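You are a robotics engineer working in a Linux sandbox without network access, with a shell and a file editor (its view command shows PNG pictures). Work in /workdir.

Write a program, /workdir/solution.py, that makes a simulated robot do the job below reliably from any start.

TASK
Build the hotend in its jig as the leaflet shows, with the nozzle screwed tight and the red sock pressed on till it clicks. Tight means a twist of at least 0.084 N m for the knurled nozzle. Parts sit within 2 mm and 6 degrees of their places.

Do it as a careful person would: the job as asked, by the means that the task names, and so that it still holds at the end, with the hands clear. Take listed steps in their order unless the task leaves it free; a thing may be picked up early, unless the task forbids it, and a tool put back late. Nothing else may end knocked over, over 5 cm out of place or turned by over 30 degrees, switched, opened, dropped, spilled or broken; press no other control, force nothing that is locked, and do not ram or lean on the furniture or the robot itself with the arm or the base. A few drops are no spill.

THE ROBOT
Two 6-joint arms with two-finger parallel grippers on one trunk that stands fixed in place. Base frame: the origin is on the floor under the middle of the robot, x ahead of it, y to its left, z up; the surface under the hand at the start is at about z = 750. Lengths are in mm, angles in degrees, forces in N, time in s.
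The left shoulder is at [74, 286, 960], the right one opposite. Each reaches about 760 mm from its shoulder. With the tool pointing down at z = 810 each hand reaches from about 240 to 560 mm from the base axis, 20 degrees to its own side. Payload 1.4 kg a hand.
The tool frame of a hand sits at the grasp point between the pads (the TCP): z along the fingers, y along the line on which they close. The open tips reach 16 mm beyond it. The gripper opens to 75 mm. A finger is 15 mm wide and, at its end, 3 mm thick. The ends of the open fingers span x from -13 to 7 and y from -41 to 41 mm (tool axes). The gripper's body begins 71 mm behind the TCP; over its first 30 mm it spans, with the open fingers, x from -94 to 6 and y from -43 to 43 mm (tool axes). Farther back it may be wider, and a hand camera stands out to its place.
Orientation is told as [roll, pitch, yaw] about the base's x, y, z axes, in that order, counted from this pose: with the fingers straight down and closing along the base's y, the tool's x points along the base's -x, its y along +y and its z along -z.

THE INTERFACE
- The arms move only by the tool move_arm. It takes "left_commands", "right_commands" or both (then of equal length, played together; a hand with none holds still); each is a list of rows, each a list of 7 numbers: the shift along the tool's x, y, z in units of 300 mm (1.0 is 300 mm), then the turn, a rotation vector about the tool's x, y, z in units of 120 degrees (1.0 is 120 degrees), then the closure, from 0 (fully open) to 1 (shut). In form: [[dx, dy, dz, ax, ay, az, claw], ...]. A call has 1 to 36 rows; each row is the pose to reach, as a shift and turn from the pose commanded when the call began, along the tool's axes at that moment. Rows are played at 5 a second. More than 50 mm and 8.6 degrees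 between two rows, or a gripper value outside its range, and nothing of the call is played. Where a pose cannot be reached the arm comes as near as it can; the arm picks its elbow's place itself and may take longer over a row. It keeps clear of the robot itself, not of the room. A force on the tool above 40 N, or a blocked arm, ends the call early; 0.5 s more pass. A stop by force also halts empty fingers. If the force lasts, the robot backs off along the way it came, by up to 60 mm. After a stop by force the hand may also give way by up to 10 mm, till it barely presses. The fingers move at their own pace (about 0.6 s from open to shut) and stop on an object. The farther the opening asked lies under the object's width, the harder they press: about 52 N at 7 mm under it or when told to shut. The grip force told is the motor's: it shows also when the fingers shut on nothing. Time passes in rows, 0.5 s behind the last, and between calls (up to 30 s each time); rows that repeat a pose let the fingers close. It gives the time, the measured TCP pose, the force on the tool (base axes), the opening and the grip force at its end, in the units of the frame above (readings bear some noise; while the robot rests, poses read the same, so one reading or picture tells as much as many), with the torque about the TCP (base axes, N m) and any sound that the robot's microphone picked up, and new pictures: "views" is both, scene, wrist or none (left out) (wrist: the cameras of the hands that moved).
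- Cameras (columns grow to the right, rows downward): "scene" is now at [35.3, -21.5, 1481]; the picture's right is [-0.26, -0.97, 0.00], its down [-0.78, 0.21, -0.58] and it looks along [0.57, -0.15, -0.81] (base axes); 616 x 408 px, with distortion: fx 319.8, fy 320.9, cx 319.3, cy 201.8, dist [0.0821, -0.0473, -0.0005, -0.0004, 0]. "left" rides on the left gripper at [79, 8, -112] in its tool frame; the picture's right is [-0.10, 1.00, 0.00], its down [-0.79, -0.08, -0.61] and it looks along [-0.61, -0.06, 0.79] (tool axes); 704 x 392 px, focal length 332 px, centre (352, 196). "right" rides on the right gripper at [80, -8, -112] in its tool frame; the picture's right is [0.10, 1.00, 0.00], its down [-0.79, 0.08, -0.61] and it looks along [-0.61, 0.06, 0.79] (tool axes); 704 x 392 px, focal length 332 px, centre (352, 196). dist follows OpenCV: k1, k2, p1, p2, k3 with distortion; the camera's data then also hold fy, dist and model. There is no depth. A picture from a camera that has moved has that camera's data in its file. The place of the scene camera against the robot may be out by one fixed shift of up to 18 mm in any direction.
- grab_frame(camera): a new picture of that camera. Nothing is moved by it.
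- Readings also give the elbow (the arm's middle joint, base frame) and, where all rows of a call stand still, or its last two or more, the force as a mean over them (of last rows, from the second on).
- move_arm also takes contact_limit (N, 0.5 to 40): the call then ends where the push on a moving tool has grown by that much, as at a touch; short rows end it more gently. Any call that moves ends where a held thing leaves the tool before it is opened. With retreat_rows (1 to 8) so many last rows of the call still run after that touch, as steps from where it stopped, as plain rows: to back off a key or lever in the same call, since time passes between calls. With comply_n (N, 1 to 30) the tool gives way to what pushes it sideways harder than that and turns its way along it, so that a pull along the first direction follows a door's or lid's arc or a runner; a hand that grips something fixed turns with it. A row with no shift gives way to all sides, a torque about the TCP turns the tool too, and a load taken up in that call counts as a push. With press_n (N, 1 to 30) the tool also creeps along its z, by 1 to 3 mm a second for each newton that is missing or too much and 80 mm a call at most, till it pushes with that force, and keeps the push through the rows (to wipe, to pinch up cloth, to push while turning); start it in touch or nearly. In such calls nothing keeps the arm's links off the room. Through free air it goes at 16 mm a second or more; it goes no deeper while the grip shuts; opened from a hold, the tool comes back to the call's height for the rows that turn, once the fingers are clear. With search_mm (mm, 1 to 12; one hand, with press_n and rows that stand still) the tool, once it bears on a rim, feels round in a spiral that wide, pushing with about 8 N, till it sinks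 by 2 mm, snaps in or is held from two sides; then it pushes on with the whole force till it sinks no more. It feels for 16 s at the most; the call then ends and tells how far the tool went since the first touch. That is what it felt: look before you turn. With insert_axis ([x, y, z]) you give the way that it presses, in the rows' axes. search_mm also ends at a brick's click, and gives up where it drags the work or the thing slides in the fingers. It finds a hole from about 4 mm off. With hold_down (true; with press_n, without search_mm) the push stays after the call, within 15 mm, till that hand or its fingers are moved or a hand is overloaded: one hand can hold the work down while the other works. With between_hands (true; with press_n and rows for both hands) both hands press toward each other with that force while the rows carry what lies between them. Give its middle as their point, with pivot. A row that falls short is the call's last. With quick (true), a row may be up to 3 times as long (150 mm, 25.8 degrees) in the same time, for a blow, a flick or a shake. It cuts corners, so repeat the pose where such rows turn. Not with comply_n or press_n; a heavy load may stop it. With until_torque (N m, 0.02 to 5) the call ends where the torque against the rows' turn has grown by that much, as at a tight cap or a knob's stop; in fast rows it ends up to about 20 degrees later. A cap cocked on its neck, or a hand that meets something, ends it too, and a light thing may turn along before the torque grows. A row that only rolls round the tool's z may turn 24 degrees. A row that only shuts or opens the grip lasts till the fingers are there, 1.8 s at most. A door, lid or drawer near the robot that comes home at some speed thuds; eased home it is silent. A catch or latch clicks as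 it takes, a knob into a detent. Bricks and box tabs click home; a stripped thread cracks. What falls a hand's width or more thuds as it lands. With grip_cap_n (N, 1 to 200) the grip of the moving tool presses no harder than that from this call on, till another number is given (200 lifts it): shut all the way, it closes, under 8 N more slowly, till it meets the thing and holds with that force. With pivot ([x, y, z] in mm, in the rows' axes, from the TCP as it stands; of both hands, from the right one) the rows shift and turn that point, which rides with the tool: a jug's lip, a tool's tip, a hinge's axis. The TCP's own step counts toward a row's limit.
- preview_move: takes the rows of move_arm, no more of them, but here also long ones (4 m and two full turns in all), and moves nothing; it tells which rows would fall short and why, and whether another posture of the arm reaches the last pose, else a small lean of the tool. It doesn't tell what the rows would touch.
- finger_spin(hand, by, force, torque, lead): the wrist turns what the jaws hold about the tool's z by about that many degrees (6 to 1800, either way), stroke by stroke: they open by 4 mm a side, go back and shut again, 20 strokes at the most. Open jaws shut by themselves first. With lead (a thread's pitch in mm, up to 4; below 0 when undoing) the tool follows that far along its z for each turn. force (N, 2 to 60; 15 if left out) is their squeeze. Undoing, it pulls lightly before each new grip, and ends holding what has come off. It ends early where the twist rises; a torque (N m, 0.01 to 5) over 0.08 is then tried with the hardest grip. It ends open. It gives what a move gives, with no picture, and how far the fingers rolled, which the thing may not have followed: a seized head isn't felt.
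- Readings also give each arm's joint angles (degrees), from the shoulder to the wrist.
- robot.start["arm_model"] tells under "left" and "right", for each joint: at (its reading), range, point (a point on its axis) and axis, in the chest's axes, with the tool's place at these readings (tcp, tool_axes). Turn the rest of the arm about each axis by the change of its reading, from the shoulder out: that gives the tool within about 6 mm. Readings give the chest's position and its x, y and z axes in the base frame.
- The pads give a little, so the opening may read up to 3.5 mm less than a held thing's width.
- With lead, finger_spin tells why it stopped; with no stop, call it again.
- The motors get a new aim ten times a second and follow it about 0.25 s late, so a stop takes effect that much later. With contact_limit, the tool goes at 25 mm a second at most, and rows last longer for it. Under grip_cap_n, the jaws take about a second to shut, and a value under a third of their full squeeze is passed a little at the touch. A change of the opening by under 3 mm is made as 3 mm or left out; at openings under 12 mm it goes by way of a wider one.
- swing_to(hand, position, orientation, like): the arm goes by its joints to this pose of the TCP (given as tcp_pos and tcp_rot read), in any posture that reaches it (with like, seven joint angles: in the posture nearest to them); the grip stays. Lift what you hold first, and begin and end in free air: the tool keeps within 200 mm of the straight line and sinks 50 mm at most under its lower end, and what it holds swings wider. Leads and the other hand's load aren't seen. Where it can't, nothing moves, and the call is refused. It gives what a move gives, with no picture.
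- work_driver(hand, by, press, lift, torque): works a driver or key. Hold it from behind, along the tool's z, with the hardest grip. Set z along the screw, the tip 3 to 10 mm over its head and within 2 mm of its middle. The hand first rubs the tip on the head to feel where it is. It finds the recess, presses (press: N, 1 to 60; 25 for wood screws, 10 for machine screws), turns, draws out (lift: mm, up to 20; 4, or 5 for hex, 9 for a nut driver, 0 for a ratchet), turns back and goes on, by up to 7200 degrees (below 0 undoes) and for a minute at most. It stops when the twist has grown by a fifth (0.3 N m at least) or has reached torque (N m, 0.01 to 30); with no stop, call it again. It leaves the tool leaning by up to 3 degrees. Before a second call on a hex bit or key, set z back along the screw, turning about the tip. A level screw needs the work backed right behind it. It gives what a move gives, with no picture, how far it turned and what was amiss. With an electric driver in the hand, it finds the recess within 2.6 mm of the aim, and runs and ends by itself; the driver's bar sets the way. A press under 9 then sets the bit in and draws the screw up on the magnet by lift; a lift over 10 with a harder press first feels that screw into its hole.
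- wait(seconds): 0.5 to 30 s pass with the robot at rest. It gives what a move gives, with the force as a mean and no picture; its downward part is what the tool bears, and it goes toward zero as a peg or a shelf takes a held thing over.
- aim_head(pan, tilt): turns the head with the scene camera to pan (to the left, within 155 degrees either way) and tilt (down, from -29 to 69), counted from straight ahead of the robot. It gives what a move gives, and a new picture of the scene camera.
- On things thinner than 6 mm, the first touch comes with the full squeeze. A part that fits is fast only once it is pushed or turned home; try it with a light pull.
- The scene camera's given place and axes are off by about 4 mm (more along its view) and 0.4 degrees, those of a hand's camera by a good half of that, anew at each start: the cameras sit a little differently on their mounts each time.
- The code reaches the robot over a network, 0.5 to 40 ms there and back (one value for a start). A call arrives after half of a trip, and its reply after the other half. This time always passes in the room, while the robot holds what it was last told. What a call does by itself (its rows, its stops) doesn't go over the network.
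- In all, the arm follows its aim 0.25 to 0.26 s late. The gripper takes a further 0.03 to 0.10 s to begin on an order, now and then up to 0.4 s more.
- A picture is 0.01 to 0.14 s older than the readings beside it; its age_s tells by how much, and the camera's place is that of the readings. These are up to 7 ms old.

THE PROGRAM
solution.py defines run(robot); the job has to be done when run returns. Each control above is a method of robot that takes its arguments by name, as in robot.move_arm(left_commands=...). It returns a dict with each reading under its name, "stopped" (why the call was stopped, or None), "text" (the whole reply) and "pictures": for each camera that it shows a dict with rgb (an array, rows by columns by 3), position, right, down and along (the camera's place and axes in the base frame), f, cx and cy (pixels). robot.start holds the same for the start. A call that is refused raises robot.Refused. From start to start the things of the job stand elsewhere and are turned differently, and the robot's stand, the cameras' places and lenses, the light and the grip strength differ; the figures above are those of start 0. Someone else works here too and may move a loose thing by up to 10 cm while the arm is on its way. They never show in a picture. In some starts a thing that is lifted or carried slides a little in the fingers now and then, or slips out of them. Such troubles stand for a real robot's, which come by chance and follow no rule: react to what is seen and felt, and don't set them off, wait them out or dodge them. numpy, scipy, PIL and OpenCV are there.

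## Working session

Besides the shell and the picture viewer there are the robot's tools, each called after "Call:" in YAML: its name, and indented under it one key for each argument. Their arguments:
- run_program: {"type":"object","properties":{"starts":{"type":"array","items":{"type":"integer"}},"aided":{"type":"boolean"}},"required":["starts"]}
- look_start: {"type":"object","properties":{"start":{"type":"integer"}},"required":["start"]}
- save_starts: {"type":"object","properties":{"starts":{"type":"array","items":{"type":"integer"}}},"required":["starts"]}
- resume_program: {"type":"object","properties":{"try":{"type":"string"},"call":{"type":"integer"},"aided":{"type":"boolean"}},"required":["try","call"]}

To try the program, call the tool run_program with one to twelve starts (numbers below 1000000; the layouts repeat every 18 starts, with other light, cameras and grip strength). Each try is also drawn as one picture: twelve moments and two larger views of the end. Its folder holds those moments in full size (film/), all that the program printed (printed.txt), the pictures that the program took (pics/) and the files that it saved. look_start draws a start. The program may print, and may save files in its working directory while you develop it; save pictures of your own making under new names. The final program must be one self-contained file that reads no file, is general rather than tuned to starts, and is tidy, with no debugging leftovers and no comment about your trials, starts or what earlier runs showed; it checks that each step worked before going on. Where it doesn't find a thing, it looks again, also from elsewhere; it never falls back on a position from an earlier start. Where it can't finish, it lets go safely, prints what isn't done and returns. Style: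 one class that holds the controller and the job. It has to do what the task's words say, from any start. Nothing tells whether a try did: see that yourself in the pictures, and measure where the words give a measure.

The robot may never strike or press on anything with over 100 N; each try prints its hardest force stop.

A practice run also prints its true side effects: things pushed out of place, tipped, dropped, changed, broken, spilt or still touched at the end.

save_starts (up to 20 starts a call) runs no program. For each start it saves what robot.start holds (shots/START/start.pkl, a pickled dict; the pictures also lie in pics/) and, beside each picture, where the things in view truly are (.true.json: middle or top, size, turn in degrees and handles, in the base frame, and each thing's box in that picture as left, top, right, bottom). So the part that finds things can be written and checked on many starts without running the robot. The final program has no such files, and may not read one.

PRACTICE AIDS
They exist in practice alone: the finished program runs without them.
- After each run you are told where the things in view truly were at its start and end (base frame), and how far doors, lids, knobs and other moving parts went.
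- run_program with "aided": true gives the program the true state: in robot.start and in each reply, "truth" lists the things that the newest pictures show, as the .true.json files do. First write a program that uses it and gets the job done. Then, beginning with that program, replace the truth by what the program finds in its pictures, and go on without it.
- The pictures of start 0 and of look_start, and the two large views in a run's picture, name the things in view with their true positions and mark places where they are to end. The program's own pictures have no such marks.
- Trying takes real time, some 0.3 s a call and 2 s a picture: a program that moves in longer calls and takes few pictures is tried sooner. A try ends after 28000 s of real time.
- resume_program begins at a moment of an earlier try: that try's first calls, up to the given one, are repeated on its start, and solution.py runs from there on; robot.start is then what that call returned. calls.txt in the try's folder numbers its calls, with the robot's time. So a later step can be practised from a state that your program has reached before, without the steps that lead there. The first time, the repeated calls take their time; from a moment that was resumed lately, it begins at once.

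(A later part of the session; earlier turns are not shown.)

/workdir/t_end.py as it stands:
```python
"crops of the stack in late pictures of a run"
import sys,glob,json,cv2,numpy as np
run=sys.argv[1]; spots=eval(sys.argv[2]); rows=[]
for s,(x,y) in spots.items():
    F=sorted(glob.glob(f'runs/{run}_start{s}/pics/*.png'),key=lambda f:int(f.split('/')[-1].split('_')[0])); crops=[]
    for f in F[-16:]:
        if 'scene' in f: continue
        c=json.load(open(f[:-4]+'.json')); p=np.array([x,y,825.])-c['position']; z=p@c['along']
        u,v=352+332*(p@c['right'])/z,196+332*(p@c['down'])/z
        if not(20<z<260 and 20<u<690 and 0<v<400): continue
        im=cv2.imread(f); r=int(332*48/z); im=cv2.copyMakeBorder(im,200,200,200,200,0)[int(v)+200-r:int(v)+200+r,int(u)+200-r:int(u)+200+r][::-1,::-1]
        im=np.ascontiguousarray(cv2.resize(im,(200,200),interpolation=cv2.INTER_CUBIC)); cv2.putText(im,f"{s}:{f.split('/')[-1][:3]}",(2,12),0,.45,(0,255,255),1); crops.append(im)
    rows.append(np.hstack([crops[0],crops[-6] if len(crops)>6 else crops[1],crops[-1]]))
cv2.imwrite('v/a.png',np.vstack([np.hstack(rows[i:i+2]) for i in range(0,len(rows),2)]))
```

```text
truly, parts that move: reflow hot plate start button slides from 0 (shut) to 3 (open) mm: -0 at the start, -0 to -0 on the way, -0 at the end; cell charger test button slides from 0 (shut) to 3 (open) mm: -0 at the start, -0 to -0 on the way, -0 at the end; test fan turns from 0 (shut) to 360 (open) degrees: 0 at the start, 0 to 0 on the way, 0 at the end; bench power supply volts dial turns from 0 (shut) to 180 (open) degrees: 0 at the start, 0 to 0 on the way, 0 at the end; bench power supply output button slides from 0 (shut) to 3 (open) mm: -0 at the start, -0 to -0 on the way, -0 at the end; insert press knob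 slides from 0 (shut) to 75 (open) mm: -0 at the start, -0 to -0 on the way, -0 at the end; bench power supply power switch turns from -7 (shut) to 7 (open) degrees: -7 at the start, -7 to -7 on the way, -7 at the end; heat insert press power switch turns from -7 (shut) to 7 (open) degrees: -7 at the start, -7 to -7 on the way, -7 at the end
The hotend is built.

start 235: the program ran to its end; ended at 971 s after 553 calls; force stops 0; side effects: none; picture: runs/037_start235/film.png
truly, at the start (base frame, mm): hotend jig middle [511.0, -311.0, 772.0], turned -22.0 degrees; finned cooler middle [493.0, -185.0, 778.0], turned 160.0 degrees; fan shroud middle [521.0, -125.0, 767.0], turned -75.0 degrees; small fan middle [534.0, -57.0, 769.0], turned -92.0 degrees; insulator ring middle [520.0, -6.0, 759.0], turned -92.0 degrees; heater core middle [556.0, 27.0, 762.0], turned -92.0 degrees; knurled nozzle middle [506.0, 112.0, 761.0], turned 134.0 degrees; silicone sock middle [556.0, 84.0, 765.0], turned -92.0 degrees; rough bracket middle [520.0, 420.0, 771.0], turned -90.0 degrees; reflow hot plate start button middle [552.0, 475.0, 778.0], slid to -0.0 (shut 0.0, open 3.0); leaflet middle [676.0, -315.0, 919.0], turned -90.0 degrees; hotend tray middle [534.0, -52.0, 763.0], turned -92.0 degrees; pasted board middle [525.0, 300.0, 756.0], turned -86.0 degrees; battery cell middle [520.0, 225.0, 759.0], turned 0.0 degrees; battery cell middle [510.0, 190.0, 759.0], turned 0.0 degrees; cell charger test button middle [630.0, 340.0, 775.0], slid to -0.0 (shut 0.0, open 3.0)
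truly, at the end (base frame, mm): hotend jig middle [511.0, -311.0, 772.0], turned -22.0 degrees; finned cooler middle [514.0, -304.0, 790.0], turned 158.0 degrees; fan shroud middle [511.0, -310.0, 795.0], turned -22.0 degrees; small fan middle [506.0, -321.0, 799.0], turned -22.0 degrees; insulator ring middle [514.0, -304.0, 815.0], turned -61.0 degrees; silicone sock middle [514.0, -304.0, 833.0], turned -114.0 degrees; rough bracket middle [520.0, 420.0, 771.0], turned -90.0 degrees; reflow hot plate start button middle [552.0, 475.0, 778.0], slid to -0.0 (shut 0.0, open 3.0); pasted board middle [525.0, 300.0, 756.0], turned -86.0 degrees; battery cell middle [520.0, 225.0, 759.0], turned 0.0 degrees; battery cell middle [510.0, 190.0, 759.0], turned 0.0 degrees; soldering iron middle [625.0, -540.0, 789.0], turned -90.0 degrees; soldering iron cord middle [606.0, -478.0, 756.0]; iron rest middle [600.0, -540.0, 774.0], turned -90.0 degrees; cell charger test button middle [630.0, 340.0, 775.0], slid to -0.0 (shut 0.0, open 3.0); leaflet middle [676.0, -315.0, 919.0], turned -90.0 degrees
truly, parts that move: reflow hot plate start button slides from 0 (shut) to 3 (open) mm: -0 at the start, -0 to -0 on the way, -0 at the end; cell charger test button slides from 0 (shut) to 3 (open) mm: -0 at the start, -0 to -0 on the way, -0 at the end; insert press knob slides from 0 (shut) to 75 (open) mm: -0 at the start, -0 to -0 on the way, -0 at the end; test fan turns from 0 (shut) to 360 (open) degrees: 0 at the start, 0 to 0 on the way, 0 at the end; bench power supply output button slides from 0 (shut) to 3 (open) mm: -0 at the start, -0 to -0 on the way, -0 at the end; bench power supply volts dial turns from 0 (shut) to 180 (open) degrees: 0 at the start, 0 to 0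 on the way, 0 at the end; bench power supply power switch turns from -7 (shut) to 7 (open) degrees: -7 at the start, -7 to -7 on the way, -7 at the end; fume extractor power switch turns from -7 (shut) to 7 (open) degrees: -7 at the start, -7 to -7 on the way, -7 at the end
The hotend is built.

start 236: the program ran to its end; ended at 1068 s after 573 calls; force stops 0; side effects: none; picture: runs/037_start236/film.png
truly, at the start (base frame, mm): hotend jig middle [445.0, -193.0, 772.0], turned 167.0 degrees; finned cooler middle [479.0, -70.0, 779.0], turned -90.0 degrees; fan shroud middle [462.0, -1.0, 767.0], turned 83.0 degrees; small fan middle [479.0, 50.0, 769.0], turned -90.0 degrees; insulator ring middle [463.0, 100.0, 759.0], turned -90.0 degrees; heater core middle [441.0, 178.0, 762.0], turned -13.0 degrees; knurled nozzle middle [528.0, 102.0, 762.0], turned 179.0 degrees; silicone sock middle [493.0, 176.0, 765.0], turned 82.0 degrees; rough bracket middle [470.0, 520.0, 771.0], turned -90.0 degrees; pasted board middle [475.0, 400.0, 756.0], turned -86.0 degrees; battery cell middle [470.0, 325.0, 759.0], turned 0.0 degrees; reflow hot plate start button middle [502.0, 575.0, 778.0], slid to -0.0 (shut 0.0, open 3.0); battery cell middle [460.0, 290.0, 759.0], turned 0.0 degrees; leaflet middle [626.0, -215.0, 919.0], turned -90.0 degrees; hotend tray middle [479.0, 55.0, 763.0], turned -90.0 degrees; cell charger test button middle [580.0, 440.0, 775.0], slid to -0.0 (shut 0.0, open 3.0)
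truly, at the end (base frame, mm): hotend jig middle [445.0, -193.0, 772.0], turned 167.0 degrees; finned cooler middle [443.0, -201.0, 790.0], turned -13.0 degrees; fan shroud middle [445.0, -194.0, 795.0], turned 167.0 degrees; small fan middle [448.0, -182.0, 799.0], turned 167.0 degrees; insulator ring middle [444.0, -201.0, 815.0], turned -76.0 degrees; knurled nozzle middle [443.0, -201.0, 824.0], turned -173.0 degrees; silicone sock middle [444.0, -201.0, 833.0], turned 88.0 degrees; pasted board middle [475.0, 400.0, 756.0], turned -86.0 degrees; battery cell middle [470.0, 325.0, 759.0], turned 0.0 degrees; rough bracket middle [470.0, 520.0, 771.0], turned -90.0 degrees; battery cell middle [460.0, 290.0, 759.0], turned 0.0 degrees; soldering iron middle [575.0, -440.0, 789.0], turned -90.0 degrees; reflow hot plate start button middle [502.0, 575.0, 778.0], slid to -0.0 (shut 0.0, open 3.0); iron rest middle [550.0, -440.0, 774.0], turned -90.0 degrees; red lead middle [333.0, -720.0, 752.0]; soldering iron cord middle [556.0, -378.0, 756.0]
truly, parts that move: reflow hot plate start button slides from 0 (shut) to 3 (open) mm: -0 at the start, -0 to -0 on the way, -0 at the end; cell charger test button slides from 0 (shut) to 3 (open) mm: -0 at the start, -0 to -0 on the way, -0 at the end; test fan turns from 0 (shut) to 360 (open) degrees: 0 at the start, 0 to 0 on the way, 0 at the end; insert press knob slides from 0 (shut) to 75 (open) mm: -0 at the start, -0 to -0 on the way, -0 at the end; bench power supply output button slides from 0 (shut) to 3 (open) mm: -0 at the start, -0 to -0 on the way, -0 at the end; bench power supply volts dial turns from 0 (shut) to 180 (open) degrees: 0 at the start, 0 to 0 on the way, 0 at the end; bench power supply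 power switch turns from -7 (shut) to 7 (open) degrees: -7 at the start, -7 to -7 on the way, -7 at the end; fume extractor power switch turns from -7 (shut) to 7 (open) degrees: -7 at the start, -7 to -7 on the way, -7 at the end
The hotend is built.

start 237: the program ran to its end; ended at 1190 s after 660 calls; force stops 0; side effects: none; picture: runs/037_start237/film.png
truly, at the start (base frame, mm): hotend jig middle [486.0, -222.0, 772.0], turned 26.0 degrees; finned cooler middle [479.0, -120.0, 779.0], turned -90.0 degrees; fan shroud middle [479.0, -57.0, 767.0], turned -90.0 degrees; small fan middle [479.0, 0.0, 769.0], turned -90.0 degrees; insulator ring middle [463.0, 50.0, 759.0], turned -90.0 degrees; heater core middle [507.0, 73.0, 762.0], turned 146.0 degrees; knurled nozzle middle [439.0, 156.0, 761.0], turned -75.0 degrees; silicone sock middle [482.0, 145.0, 765.0], turned 100.0 degrees; rough bracket middle [470.0, 470.0, 771.0], turned -90.0 degrees; pasted board middle [475.0, 350.0, 756.0], turned -86.0 degrees; hotend tray middle [479.0, 5.0, 763.0], turned -90.0 degrees; battery cell middle [470.0, 275.0, 759.0], turned 0.0 degrees; leaflet middle [626.0, -265.0, 919.0], turned -90.0 degrees; battery cell middle [460.0, 240.0, 759.0], turned 0.0 degrees; cell charger test button middle [580.0, 390.0, 775.0], slid to -0.0 (shut 0.0, open 3.0); insert press knob middle [666.0, -20.0, 980.0], slid to -0.0 (shut 0.0, open 75.0)
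truly, at the end (base frame, mm): hotend jig middle [486.0, -222.0, 772.0], turned 26.0 degrees; finned cooler middle [483.0, -215.0, 790.0], turned -153.0 degrees; fan shroud middle [485.0, -221.0, 795.0], turned 27.0 degrees; small fan middle [491.0, -232.0, 799.0], turned 27.0 degrees; insulator ring middle [483.0, -215.0, 815.0], turned -154.0 degrees; knurled nozzle middle [483.0, -215.0, 824.0], turned -149.0 degrees; silicone sock middle [482.0, -215.0, 833.0], turned 98.0 degrees; rough bracket middle [470.0, 470.0, 771.0], turned -90.0 degrees; pasted board middle [475.0, 350.0, 756.0], turned -86.0 degrees; battery cell middle [470.0, 275.0, 759.0], turned 0.0 degrees; reflow hot plate start button middle [502.0, 525.0, 778.0], slid to -0.0 (shut 0.0, open 3.0); battery cell middle [460.0, 240.0, 759.0], turned 0.0 degrees; soldering iron middle [575.0, -490.0, 789.0], turned -90.0 degrees; iron rest middle [550.0, -490.0, 774.0], turned -90.0 degrees; cell charger test button middle [580.0, 390.0, 775.0], slid to -0.0 (shut 0.0, open 3.0); soldering iron cord middle [556.0, -428.0, 756.0]
truly, parts that move: cell charger test button slides from 0 (shut) to 3 (open) mm: -0 at the start, -0 to -0 on the way, -0 at the end; insert press knob slides from 0 (shut) to 75 (open) mm: -0 at the start, -0 to -0 on the way, -0 at the end; reflow hot plate start button slides from 0 (shut) to 3 (open) mm: -0 at the start, -0 to -0 on the way, -0 at the end; test fan turns from 0 (shut) to 360 (open) degrees: 0 at the start, 0 to 0 on the way, 0 at the end; bench power supply output button slides from 0 (shut) to 3 (open) mm: -0 at the start, -0 to -0 on the way, -0 at the end; bench power supply volts dial turns from 0 (shut) to 180 (open) degrees: 0 at the start, 0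 to 0 on the way, 0 at the end; bench power supply power switch turns from -7 (shut) to 7 (open) degrees: -7 at the start, -7 to -7 on the way, -7 at the end; fume extractor power switch turns from -7 (shut) to 7 (open) degrees: -7 at the start, -7 to -7 on the way, -7 at the end
Setback: the fingers did not close on the fan as meant
Setback: the fingers did not close on the fan as meant
The hotend is built.

start 238: the program ran to its end; ended at 1021 s after 554 calls; force stops 0; side effects: none; picture: runs/037_start238/film.png
truly, at the start (base frame, mm): hotend jig middle [526.0, -277.0, 772.0], turned -102.0 degrees; finned cooler middle [558.0, -175.0, 778.0], turned 109.0 degrees; fan shroud middle [506.0, -131.0, 767.0], turned -179.0 degrees; small fan middle [529.0, -50.0, 769.0], turned -90.0 degrees; insulator ring middle [513.0, 0.0, 759.0], turned -90.0 degrees; heater core middle [471.0, 66.0, 758.0], turned 141.0 degrees; knurled nozzle middle [494.0, 108.0, 762.0], turned -7.0 degrees; silicone sock middle [550.0, 64.0, 765.0], turned 81.0 degrees; rough bracket middle [520.0, 420.0, 771.0], turned -90.0 degrees; reflow hot plate start button middle [552.0, 475.0, 778.0], slid to -0.0 (shut 0.0, open 3.0); pasted board middle [525.0, 300.0, 756.0], turned -86.0 degrees; battery cell middle [520.0, 225.0, 759.0], turned 0.0 degrees; battery cell middle [510.0, 190.0, 759.0], turned 0.0 degrees; leaflet middle [676.0, -315.0, 919.0], turned -90.0 degrees; hotend tray middle [529.0, -45.0, 763.0], turned -90.0 degrees; cell charger test button middle [630.0, 340.0, 775.0], slid to -0.0 (shut 0.0, open 3.0)
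truly, at the end (base frame, mm): hotend jig middle [526.0, -277.0, 772.0], turned -102.0 degrees; finned cooler middle [534.0, -279.0, 790.0], turned 78.0 degrees; fan shroud middle [527.0, -277.0, 795.0], turned -101.0 degrees; small fan middle [515.0, -275.0, 799.0], turned -101.0 degrees; insulator ring middle [534.0, -278.0, 815.0], turned 176.0 degrees; silicone sock middle [534.0, -278.0, 833.0], turned 20.0 degrees; rough bracket middle [520.0, 420.0, 771.0], turned -90.0 degrees; reflow hot plate start button middle [552.0, 475.0, 778.0], slid to -0.0 (shut 0.0, open 3.0); pasted board middle [525.0, 300.0, 756.0], turned -86.0 degrees; battery cell middle [520.0, 225.0, 759.0], turned 0.0 degrees; soldering iron middle [625.0, -540.0, 789.0], turned -90.0 degrees; battery cell middle [510.0, 190.0, 759.0], turned 0.0 degrees; soldering iron cord middle [606.0, -478.0, 756.0]; iron rest middle [600.0, -540.0, 774.0], turned -90.0 degrees; cell charger test button middle [630.0, 340.0, 775.0], slid to -0.0 (shut 0.0, open 3.0); leaflet middle [676.0, -315.0, 919.0], turned -90.0 degrees
truly, parts that move: reflow hot plate start button slides from 0 (shut) to 3 (open) mm: -0 at the start, -0 to -0 on the way, -0 at the end; cell charger test button slides from 0 (shut) to 3 (open) mm: -0 at the start, -0 to -0 on the way, -0 at the end; insert press knob slides from 0 (shut) to 75 (open) mm: -0 at the start, -0 to -0 on the way, -0 at the end; test fan turns from 0 (shut) to 360 (open) degrees: 0 at the start, 0 to 0 on the way, 0 at the end; bench power supply volts dial turns from 0 (shut) to 180 (open) degrees: 0 at the start, 0 to 0 on the way, 0 at the end; bench power supply output button slides from 0 (shut) to 3 (open) mm: -0 at the start, -0 to -0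 on the way, -0 at the end; bench power supply power switch turns from -7 (shut) to 7 (open) degrees: -7 at the start, -7 to -7 on the way, -7 at the end; heat insert press power switch turns from -7 (shut) to 7 (open) degrees: -7 at the start, -7 to -7 on the way, -7 at the end
Setback: the ring is not where it was
Setback: the fingers did not close on the core as meant
The hotend is built.

start 239: the program ran to its end; ended at 1042 s after 525 calls; force stops 0; side effects: none; picture: runs/037_start239/film.png
truly, at the start (base frame, mm): hotend jig middle [438.0, -274.0, 772.0], turned 163.0 degrees; finned cooler middle [435.0, -174.0, 779.0], turned -89.0 degrees; fan shroud middle [433.0, -111.0, 767.0], turned -89.0 degrees; small fan middle [432.0, -54.0, 769.0], turned -89.0 degrees; insulator ring middle [414.0, -5.0, 759.0], turned -89.0 degrees; heater core middle [465.0, 30.0, 762.0], turned -166.0 degrees; knurled nozzle middle [479.0, 109.0, 762.0], turned 180.0 degrees; silicone sock middle [444.0, 87.0, 765.0], turned -89.0 degrees; rough bracket middle [420.0, 420.0, 771.0], turned -90.0 degrees; reflow hot plate start button middle [452.0, 475.0, 778.0], slid to -0.0 (shut 0.0, open 3.0); pasted board middle [425.0, 300.0, 756.0], turned -86.0 degrees; leaflet middle [576.0, -315.0, 919.0], turned -90.0 degrees; battery cell middle [420.0, 225.0, 759.0], turned 0.0 degrees; cell charger test button middle [530.0, 340.0, 775.0], slid to -0.0 (shut 0.0, open 3.0); battery cell middle [410.0, 190.0, 759.0], turned 0.0 degrees; hotend tray middle [432.0, -49.0, 763.0], turned -89.0 degrees
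truly, at the end (base frame, mm): hotend jig middle [438.0, -274.0, 772.0], turned 163.0 degrees; finned cooler middle [435.0, -282.0, 790.0], turned -17.0 degrees; fan shroud middle [437.0, -275.0, 795.0], turned 164.0 degrees; small fan middle [440.0, -263.0, 799.0], turned 164.0 degrees; insulator ring middle [435.0, -282.0, 815.0], turned 33.0 degrees; knurled nozzle middle [435.0, -282.0, 824.0], turned 94.0 degrees; silicone sock middle [435.0, -281.0, 833.0], turned -140.0 degrees; rough bracket middle [420.0, 420.0, 771.0], turned -90.0 degrees; reflow hot plate start button middle [452.0, 475.0, 778.0], slid to -0.0 (shut 0.0, open 3.0); pasted board middle [425.0, 300.0, 756.0], turned -86.0 degrees; soldering iron middle [525.0, -540.0, 789.0], turned -90.0 degrees; battery cell middle [420.0, 225.0, 759.0], turned 0.0 degrees; soldering iron cord middle [506.0, -478.0, 756.0]; iron rest middle [500.0, -540.0, 774.0], turned -90.0 degrees; battery cell middle [410.0, 190.0, 759.0], turned 0.0 degrees; leaflet middle [576.0, -315.0, 919.0], turned -90.0 degrees
truly, parts that move: reflow hot plate start button slides from 0 (shut) to 3 (open) mm: -0 at the start, -0 to -0 on the way, -0 at the end; cell charger test button slides from 0 (shut) to 3 (open) mm: -0 at the start, -0 to -0 on the way, -0 at the end; insert press knob slides from 0 (shut) to 75 (open) mm: -0 at the start, -0 to -0 on the way, -0 at the end; test fan turns from 0 (shut) to 360 (open) degrees: 0 at the start, 0 to 0 on the way, 0 at the end; bench power supply output button slides from 0 (shut) to 3 (open) mm: -0 at the start, -0 to -0 on the way, -0 at the end; bench power supply volts dial turns from 0 (shut) to 180 (open) degrees: 0 at the start, 0 to 0 on the way, 0 at the end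; bench power supply power switch turns from -7 (shut) to 7 (open) degrees: -7 at the start, -7 to -7 on the way, -7 at the end; fume extractor power switch turns from -7 (shut) to 7 (open) degrees: -7 at the start, -7 to -7 on the way, -7 at the end
The hotend is built.
```

```bash
cd /workdir && cmp solution.py final_v1.py && echo same && python3 t_end.py 037 "{228:(479,-129),229:(480,-225),230:(421,-128),231:(507,-277),232:(433,-338),233:(501,-100),234:(525,-347),235:(514,-304),236:(443,-201),237:(483,-215),238:(534,-278),239:(435,-282)}"; ls -la v/a.png
```

```text
same
-rw-r--r-- 1 agent agent 2067228 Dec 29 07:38 v/a.png
```

View /workdir/v/a.png

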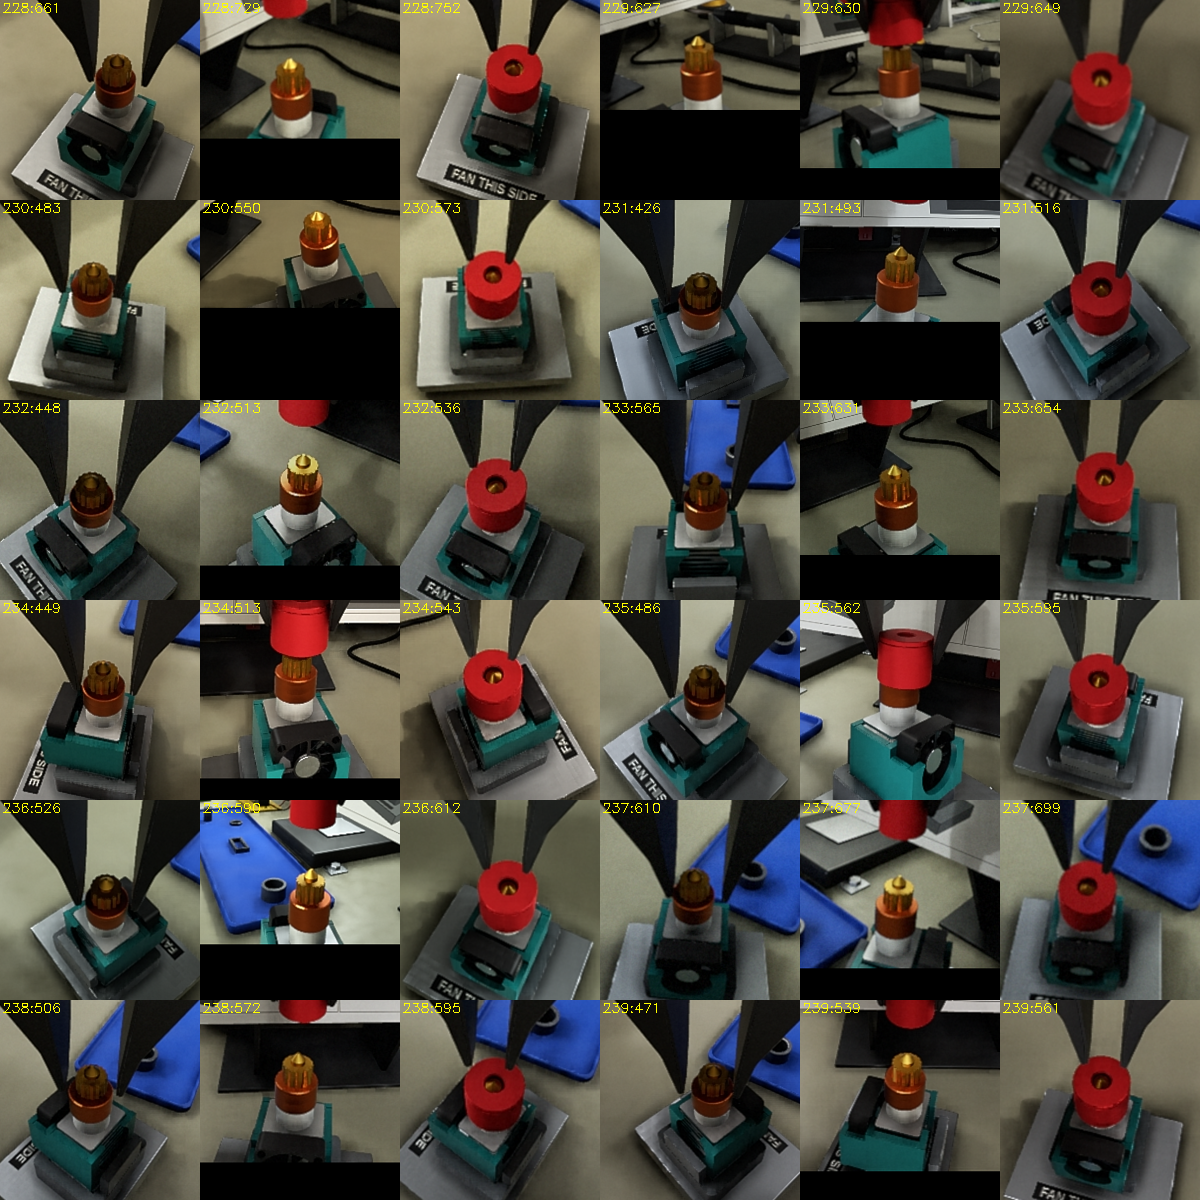

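```bash
cd /workdir && for d in $(find . -maxdepth 3 -name printed.txt | grep -E '03[67]' | sort); do echo "== $d  clicks:$(grep -ci click $(dirname $d)/calls.txt 2>/dev/null)"; cat $d | cut -c1-150 | head -20; done | head -220; python3 -m py_compile solution.py && echo compiles
```

```text
== ./runs/036_start216/printed.txt  clicks:0
The hotend is built.
== ./runs/036_start217/printed.txt  clicks:0
The hotend is built.
== ./runs/036_start218/printed.txt  clicks:0
Setback: the fingers did not close on the fan as meant
Setback: the fingers did not close on the sock as meant
The hotend is built.
== ./runs/036_start219/printed.txt  clicks:0
The hotend is built.
== ./runs/036_start220/printed.txt  clicks:0
The hotend is built.
== ./runs/036_start221/printed.txt  clicks:0
Setback: the ring is not where it was
The hotend is built.
== ./runs/036_start222/printed.txt  clicks:0
The hotend is built.
== ./runs/036_start223/printed.txt  clicks:0
Setback: the nozzle does not go in
The hotend is built.
== ./runs/036_start224/printed.txt  clicks:0
The hotend is built.
== ./runs/036_start225/printed.txt  clicks:0
The hotend is built.
== ./runs/036_start226/printed.txt  clicks:0
Setback: the fingers did not close on the nozzle as meant
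Setback: the nozzle has shifted in the fingers
The hotend is built.
== ./runs/036_start227/printed.txt  clicks:0
The hotend is built.
== ./runs/037_start228/printed.txt  clicks:0
Setback: the fingers did not close on the nozzle as meant
Setback: the nozzle does not go in
The hotend is built.
== ./runs/037_start229/printed.txt  clicks:0
Setback: the arm was stopped: stopped in row 7 (right hand): the held thing left the tool; the commanded pose is now the measured one
Setback: the cooler slipped out of the fingers
Setback: the sock slipped out of the fingers
The hotend is built.
== ./runs/037_start230/printed.txt  clicks:0
The hotend is built.
== ./runs/037_start231/printed.txt  clicks:0
The hotend is built.
== ./runs/037_start232/printed.txt  clicks:0
The hotend is built.
== ./runs/037_start233/printed.txt  clicks:0
The hotend is built.
== ./runs/037_start234/printed.txt  clicks:0
The hotend is built.
== ./runs/037_start235/printed.txt  clicks:0
The hotend is built.
== ./runs/037_start236/printed.txt  clicks:0
The hotend is built.
== ./runs/037_start237/printed.txt  clicks:0
Setback: the fingers did not close on the fan as meant
Setback: the fingers did not close on the fan as meant
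The hotend is built.
== ./runs/037_start238/printed.txt  clicks:0
Setback: the ring is not where it was
Setback: the fingers did not close on the core as meant
The hotend is built.
== ./runs/037_start239/printed.txt  clicks:0
The hotend is built.
compiles
```

```bash
cd /workdir && grep -n -i "click" solution.py | head -20
```

```text
938:        self.turned, self.tight, self.clicked, self.fumbles, self.letdowns = 0, False, False, [], []
960:        """Take in the readings of a reply, and notice if the sock clicks or the held part is gone."""
962:        self.clicked |= self.tight and any(sound in str(reply.get('heard')) for sound in ('snap', 'click'))
1427:        self.unchecked = self.seated()[-1] if self.seated() and not self.clicked else None
1680:        """Press the sock on with the fingertips, harder and harder till it clicks."""
1696:            if self.clicked:
1700:        if not self.clicked:
1702:            raise Trouble('the sock does not click')
1717:        return steps + ([] if self.clicked else ['press'])
```

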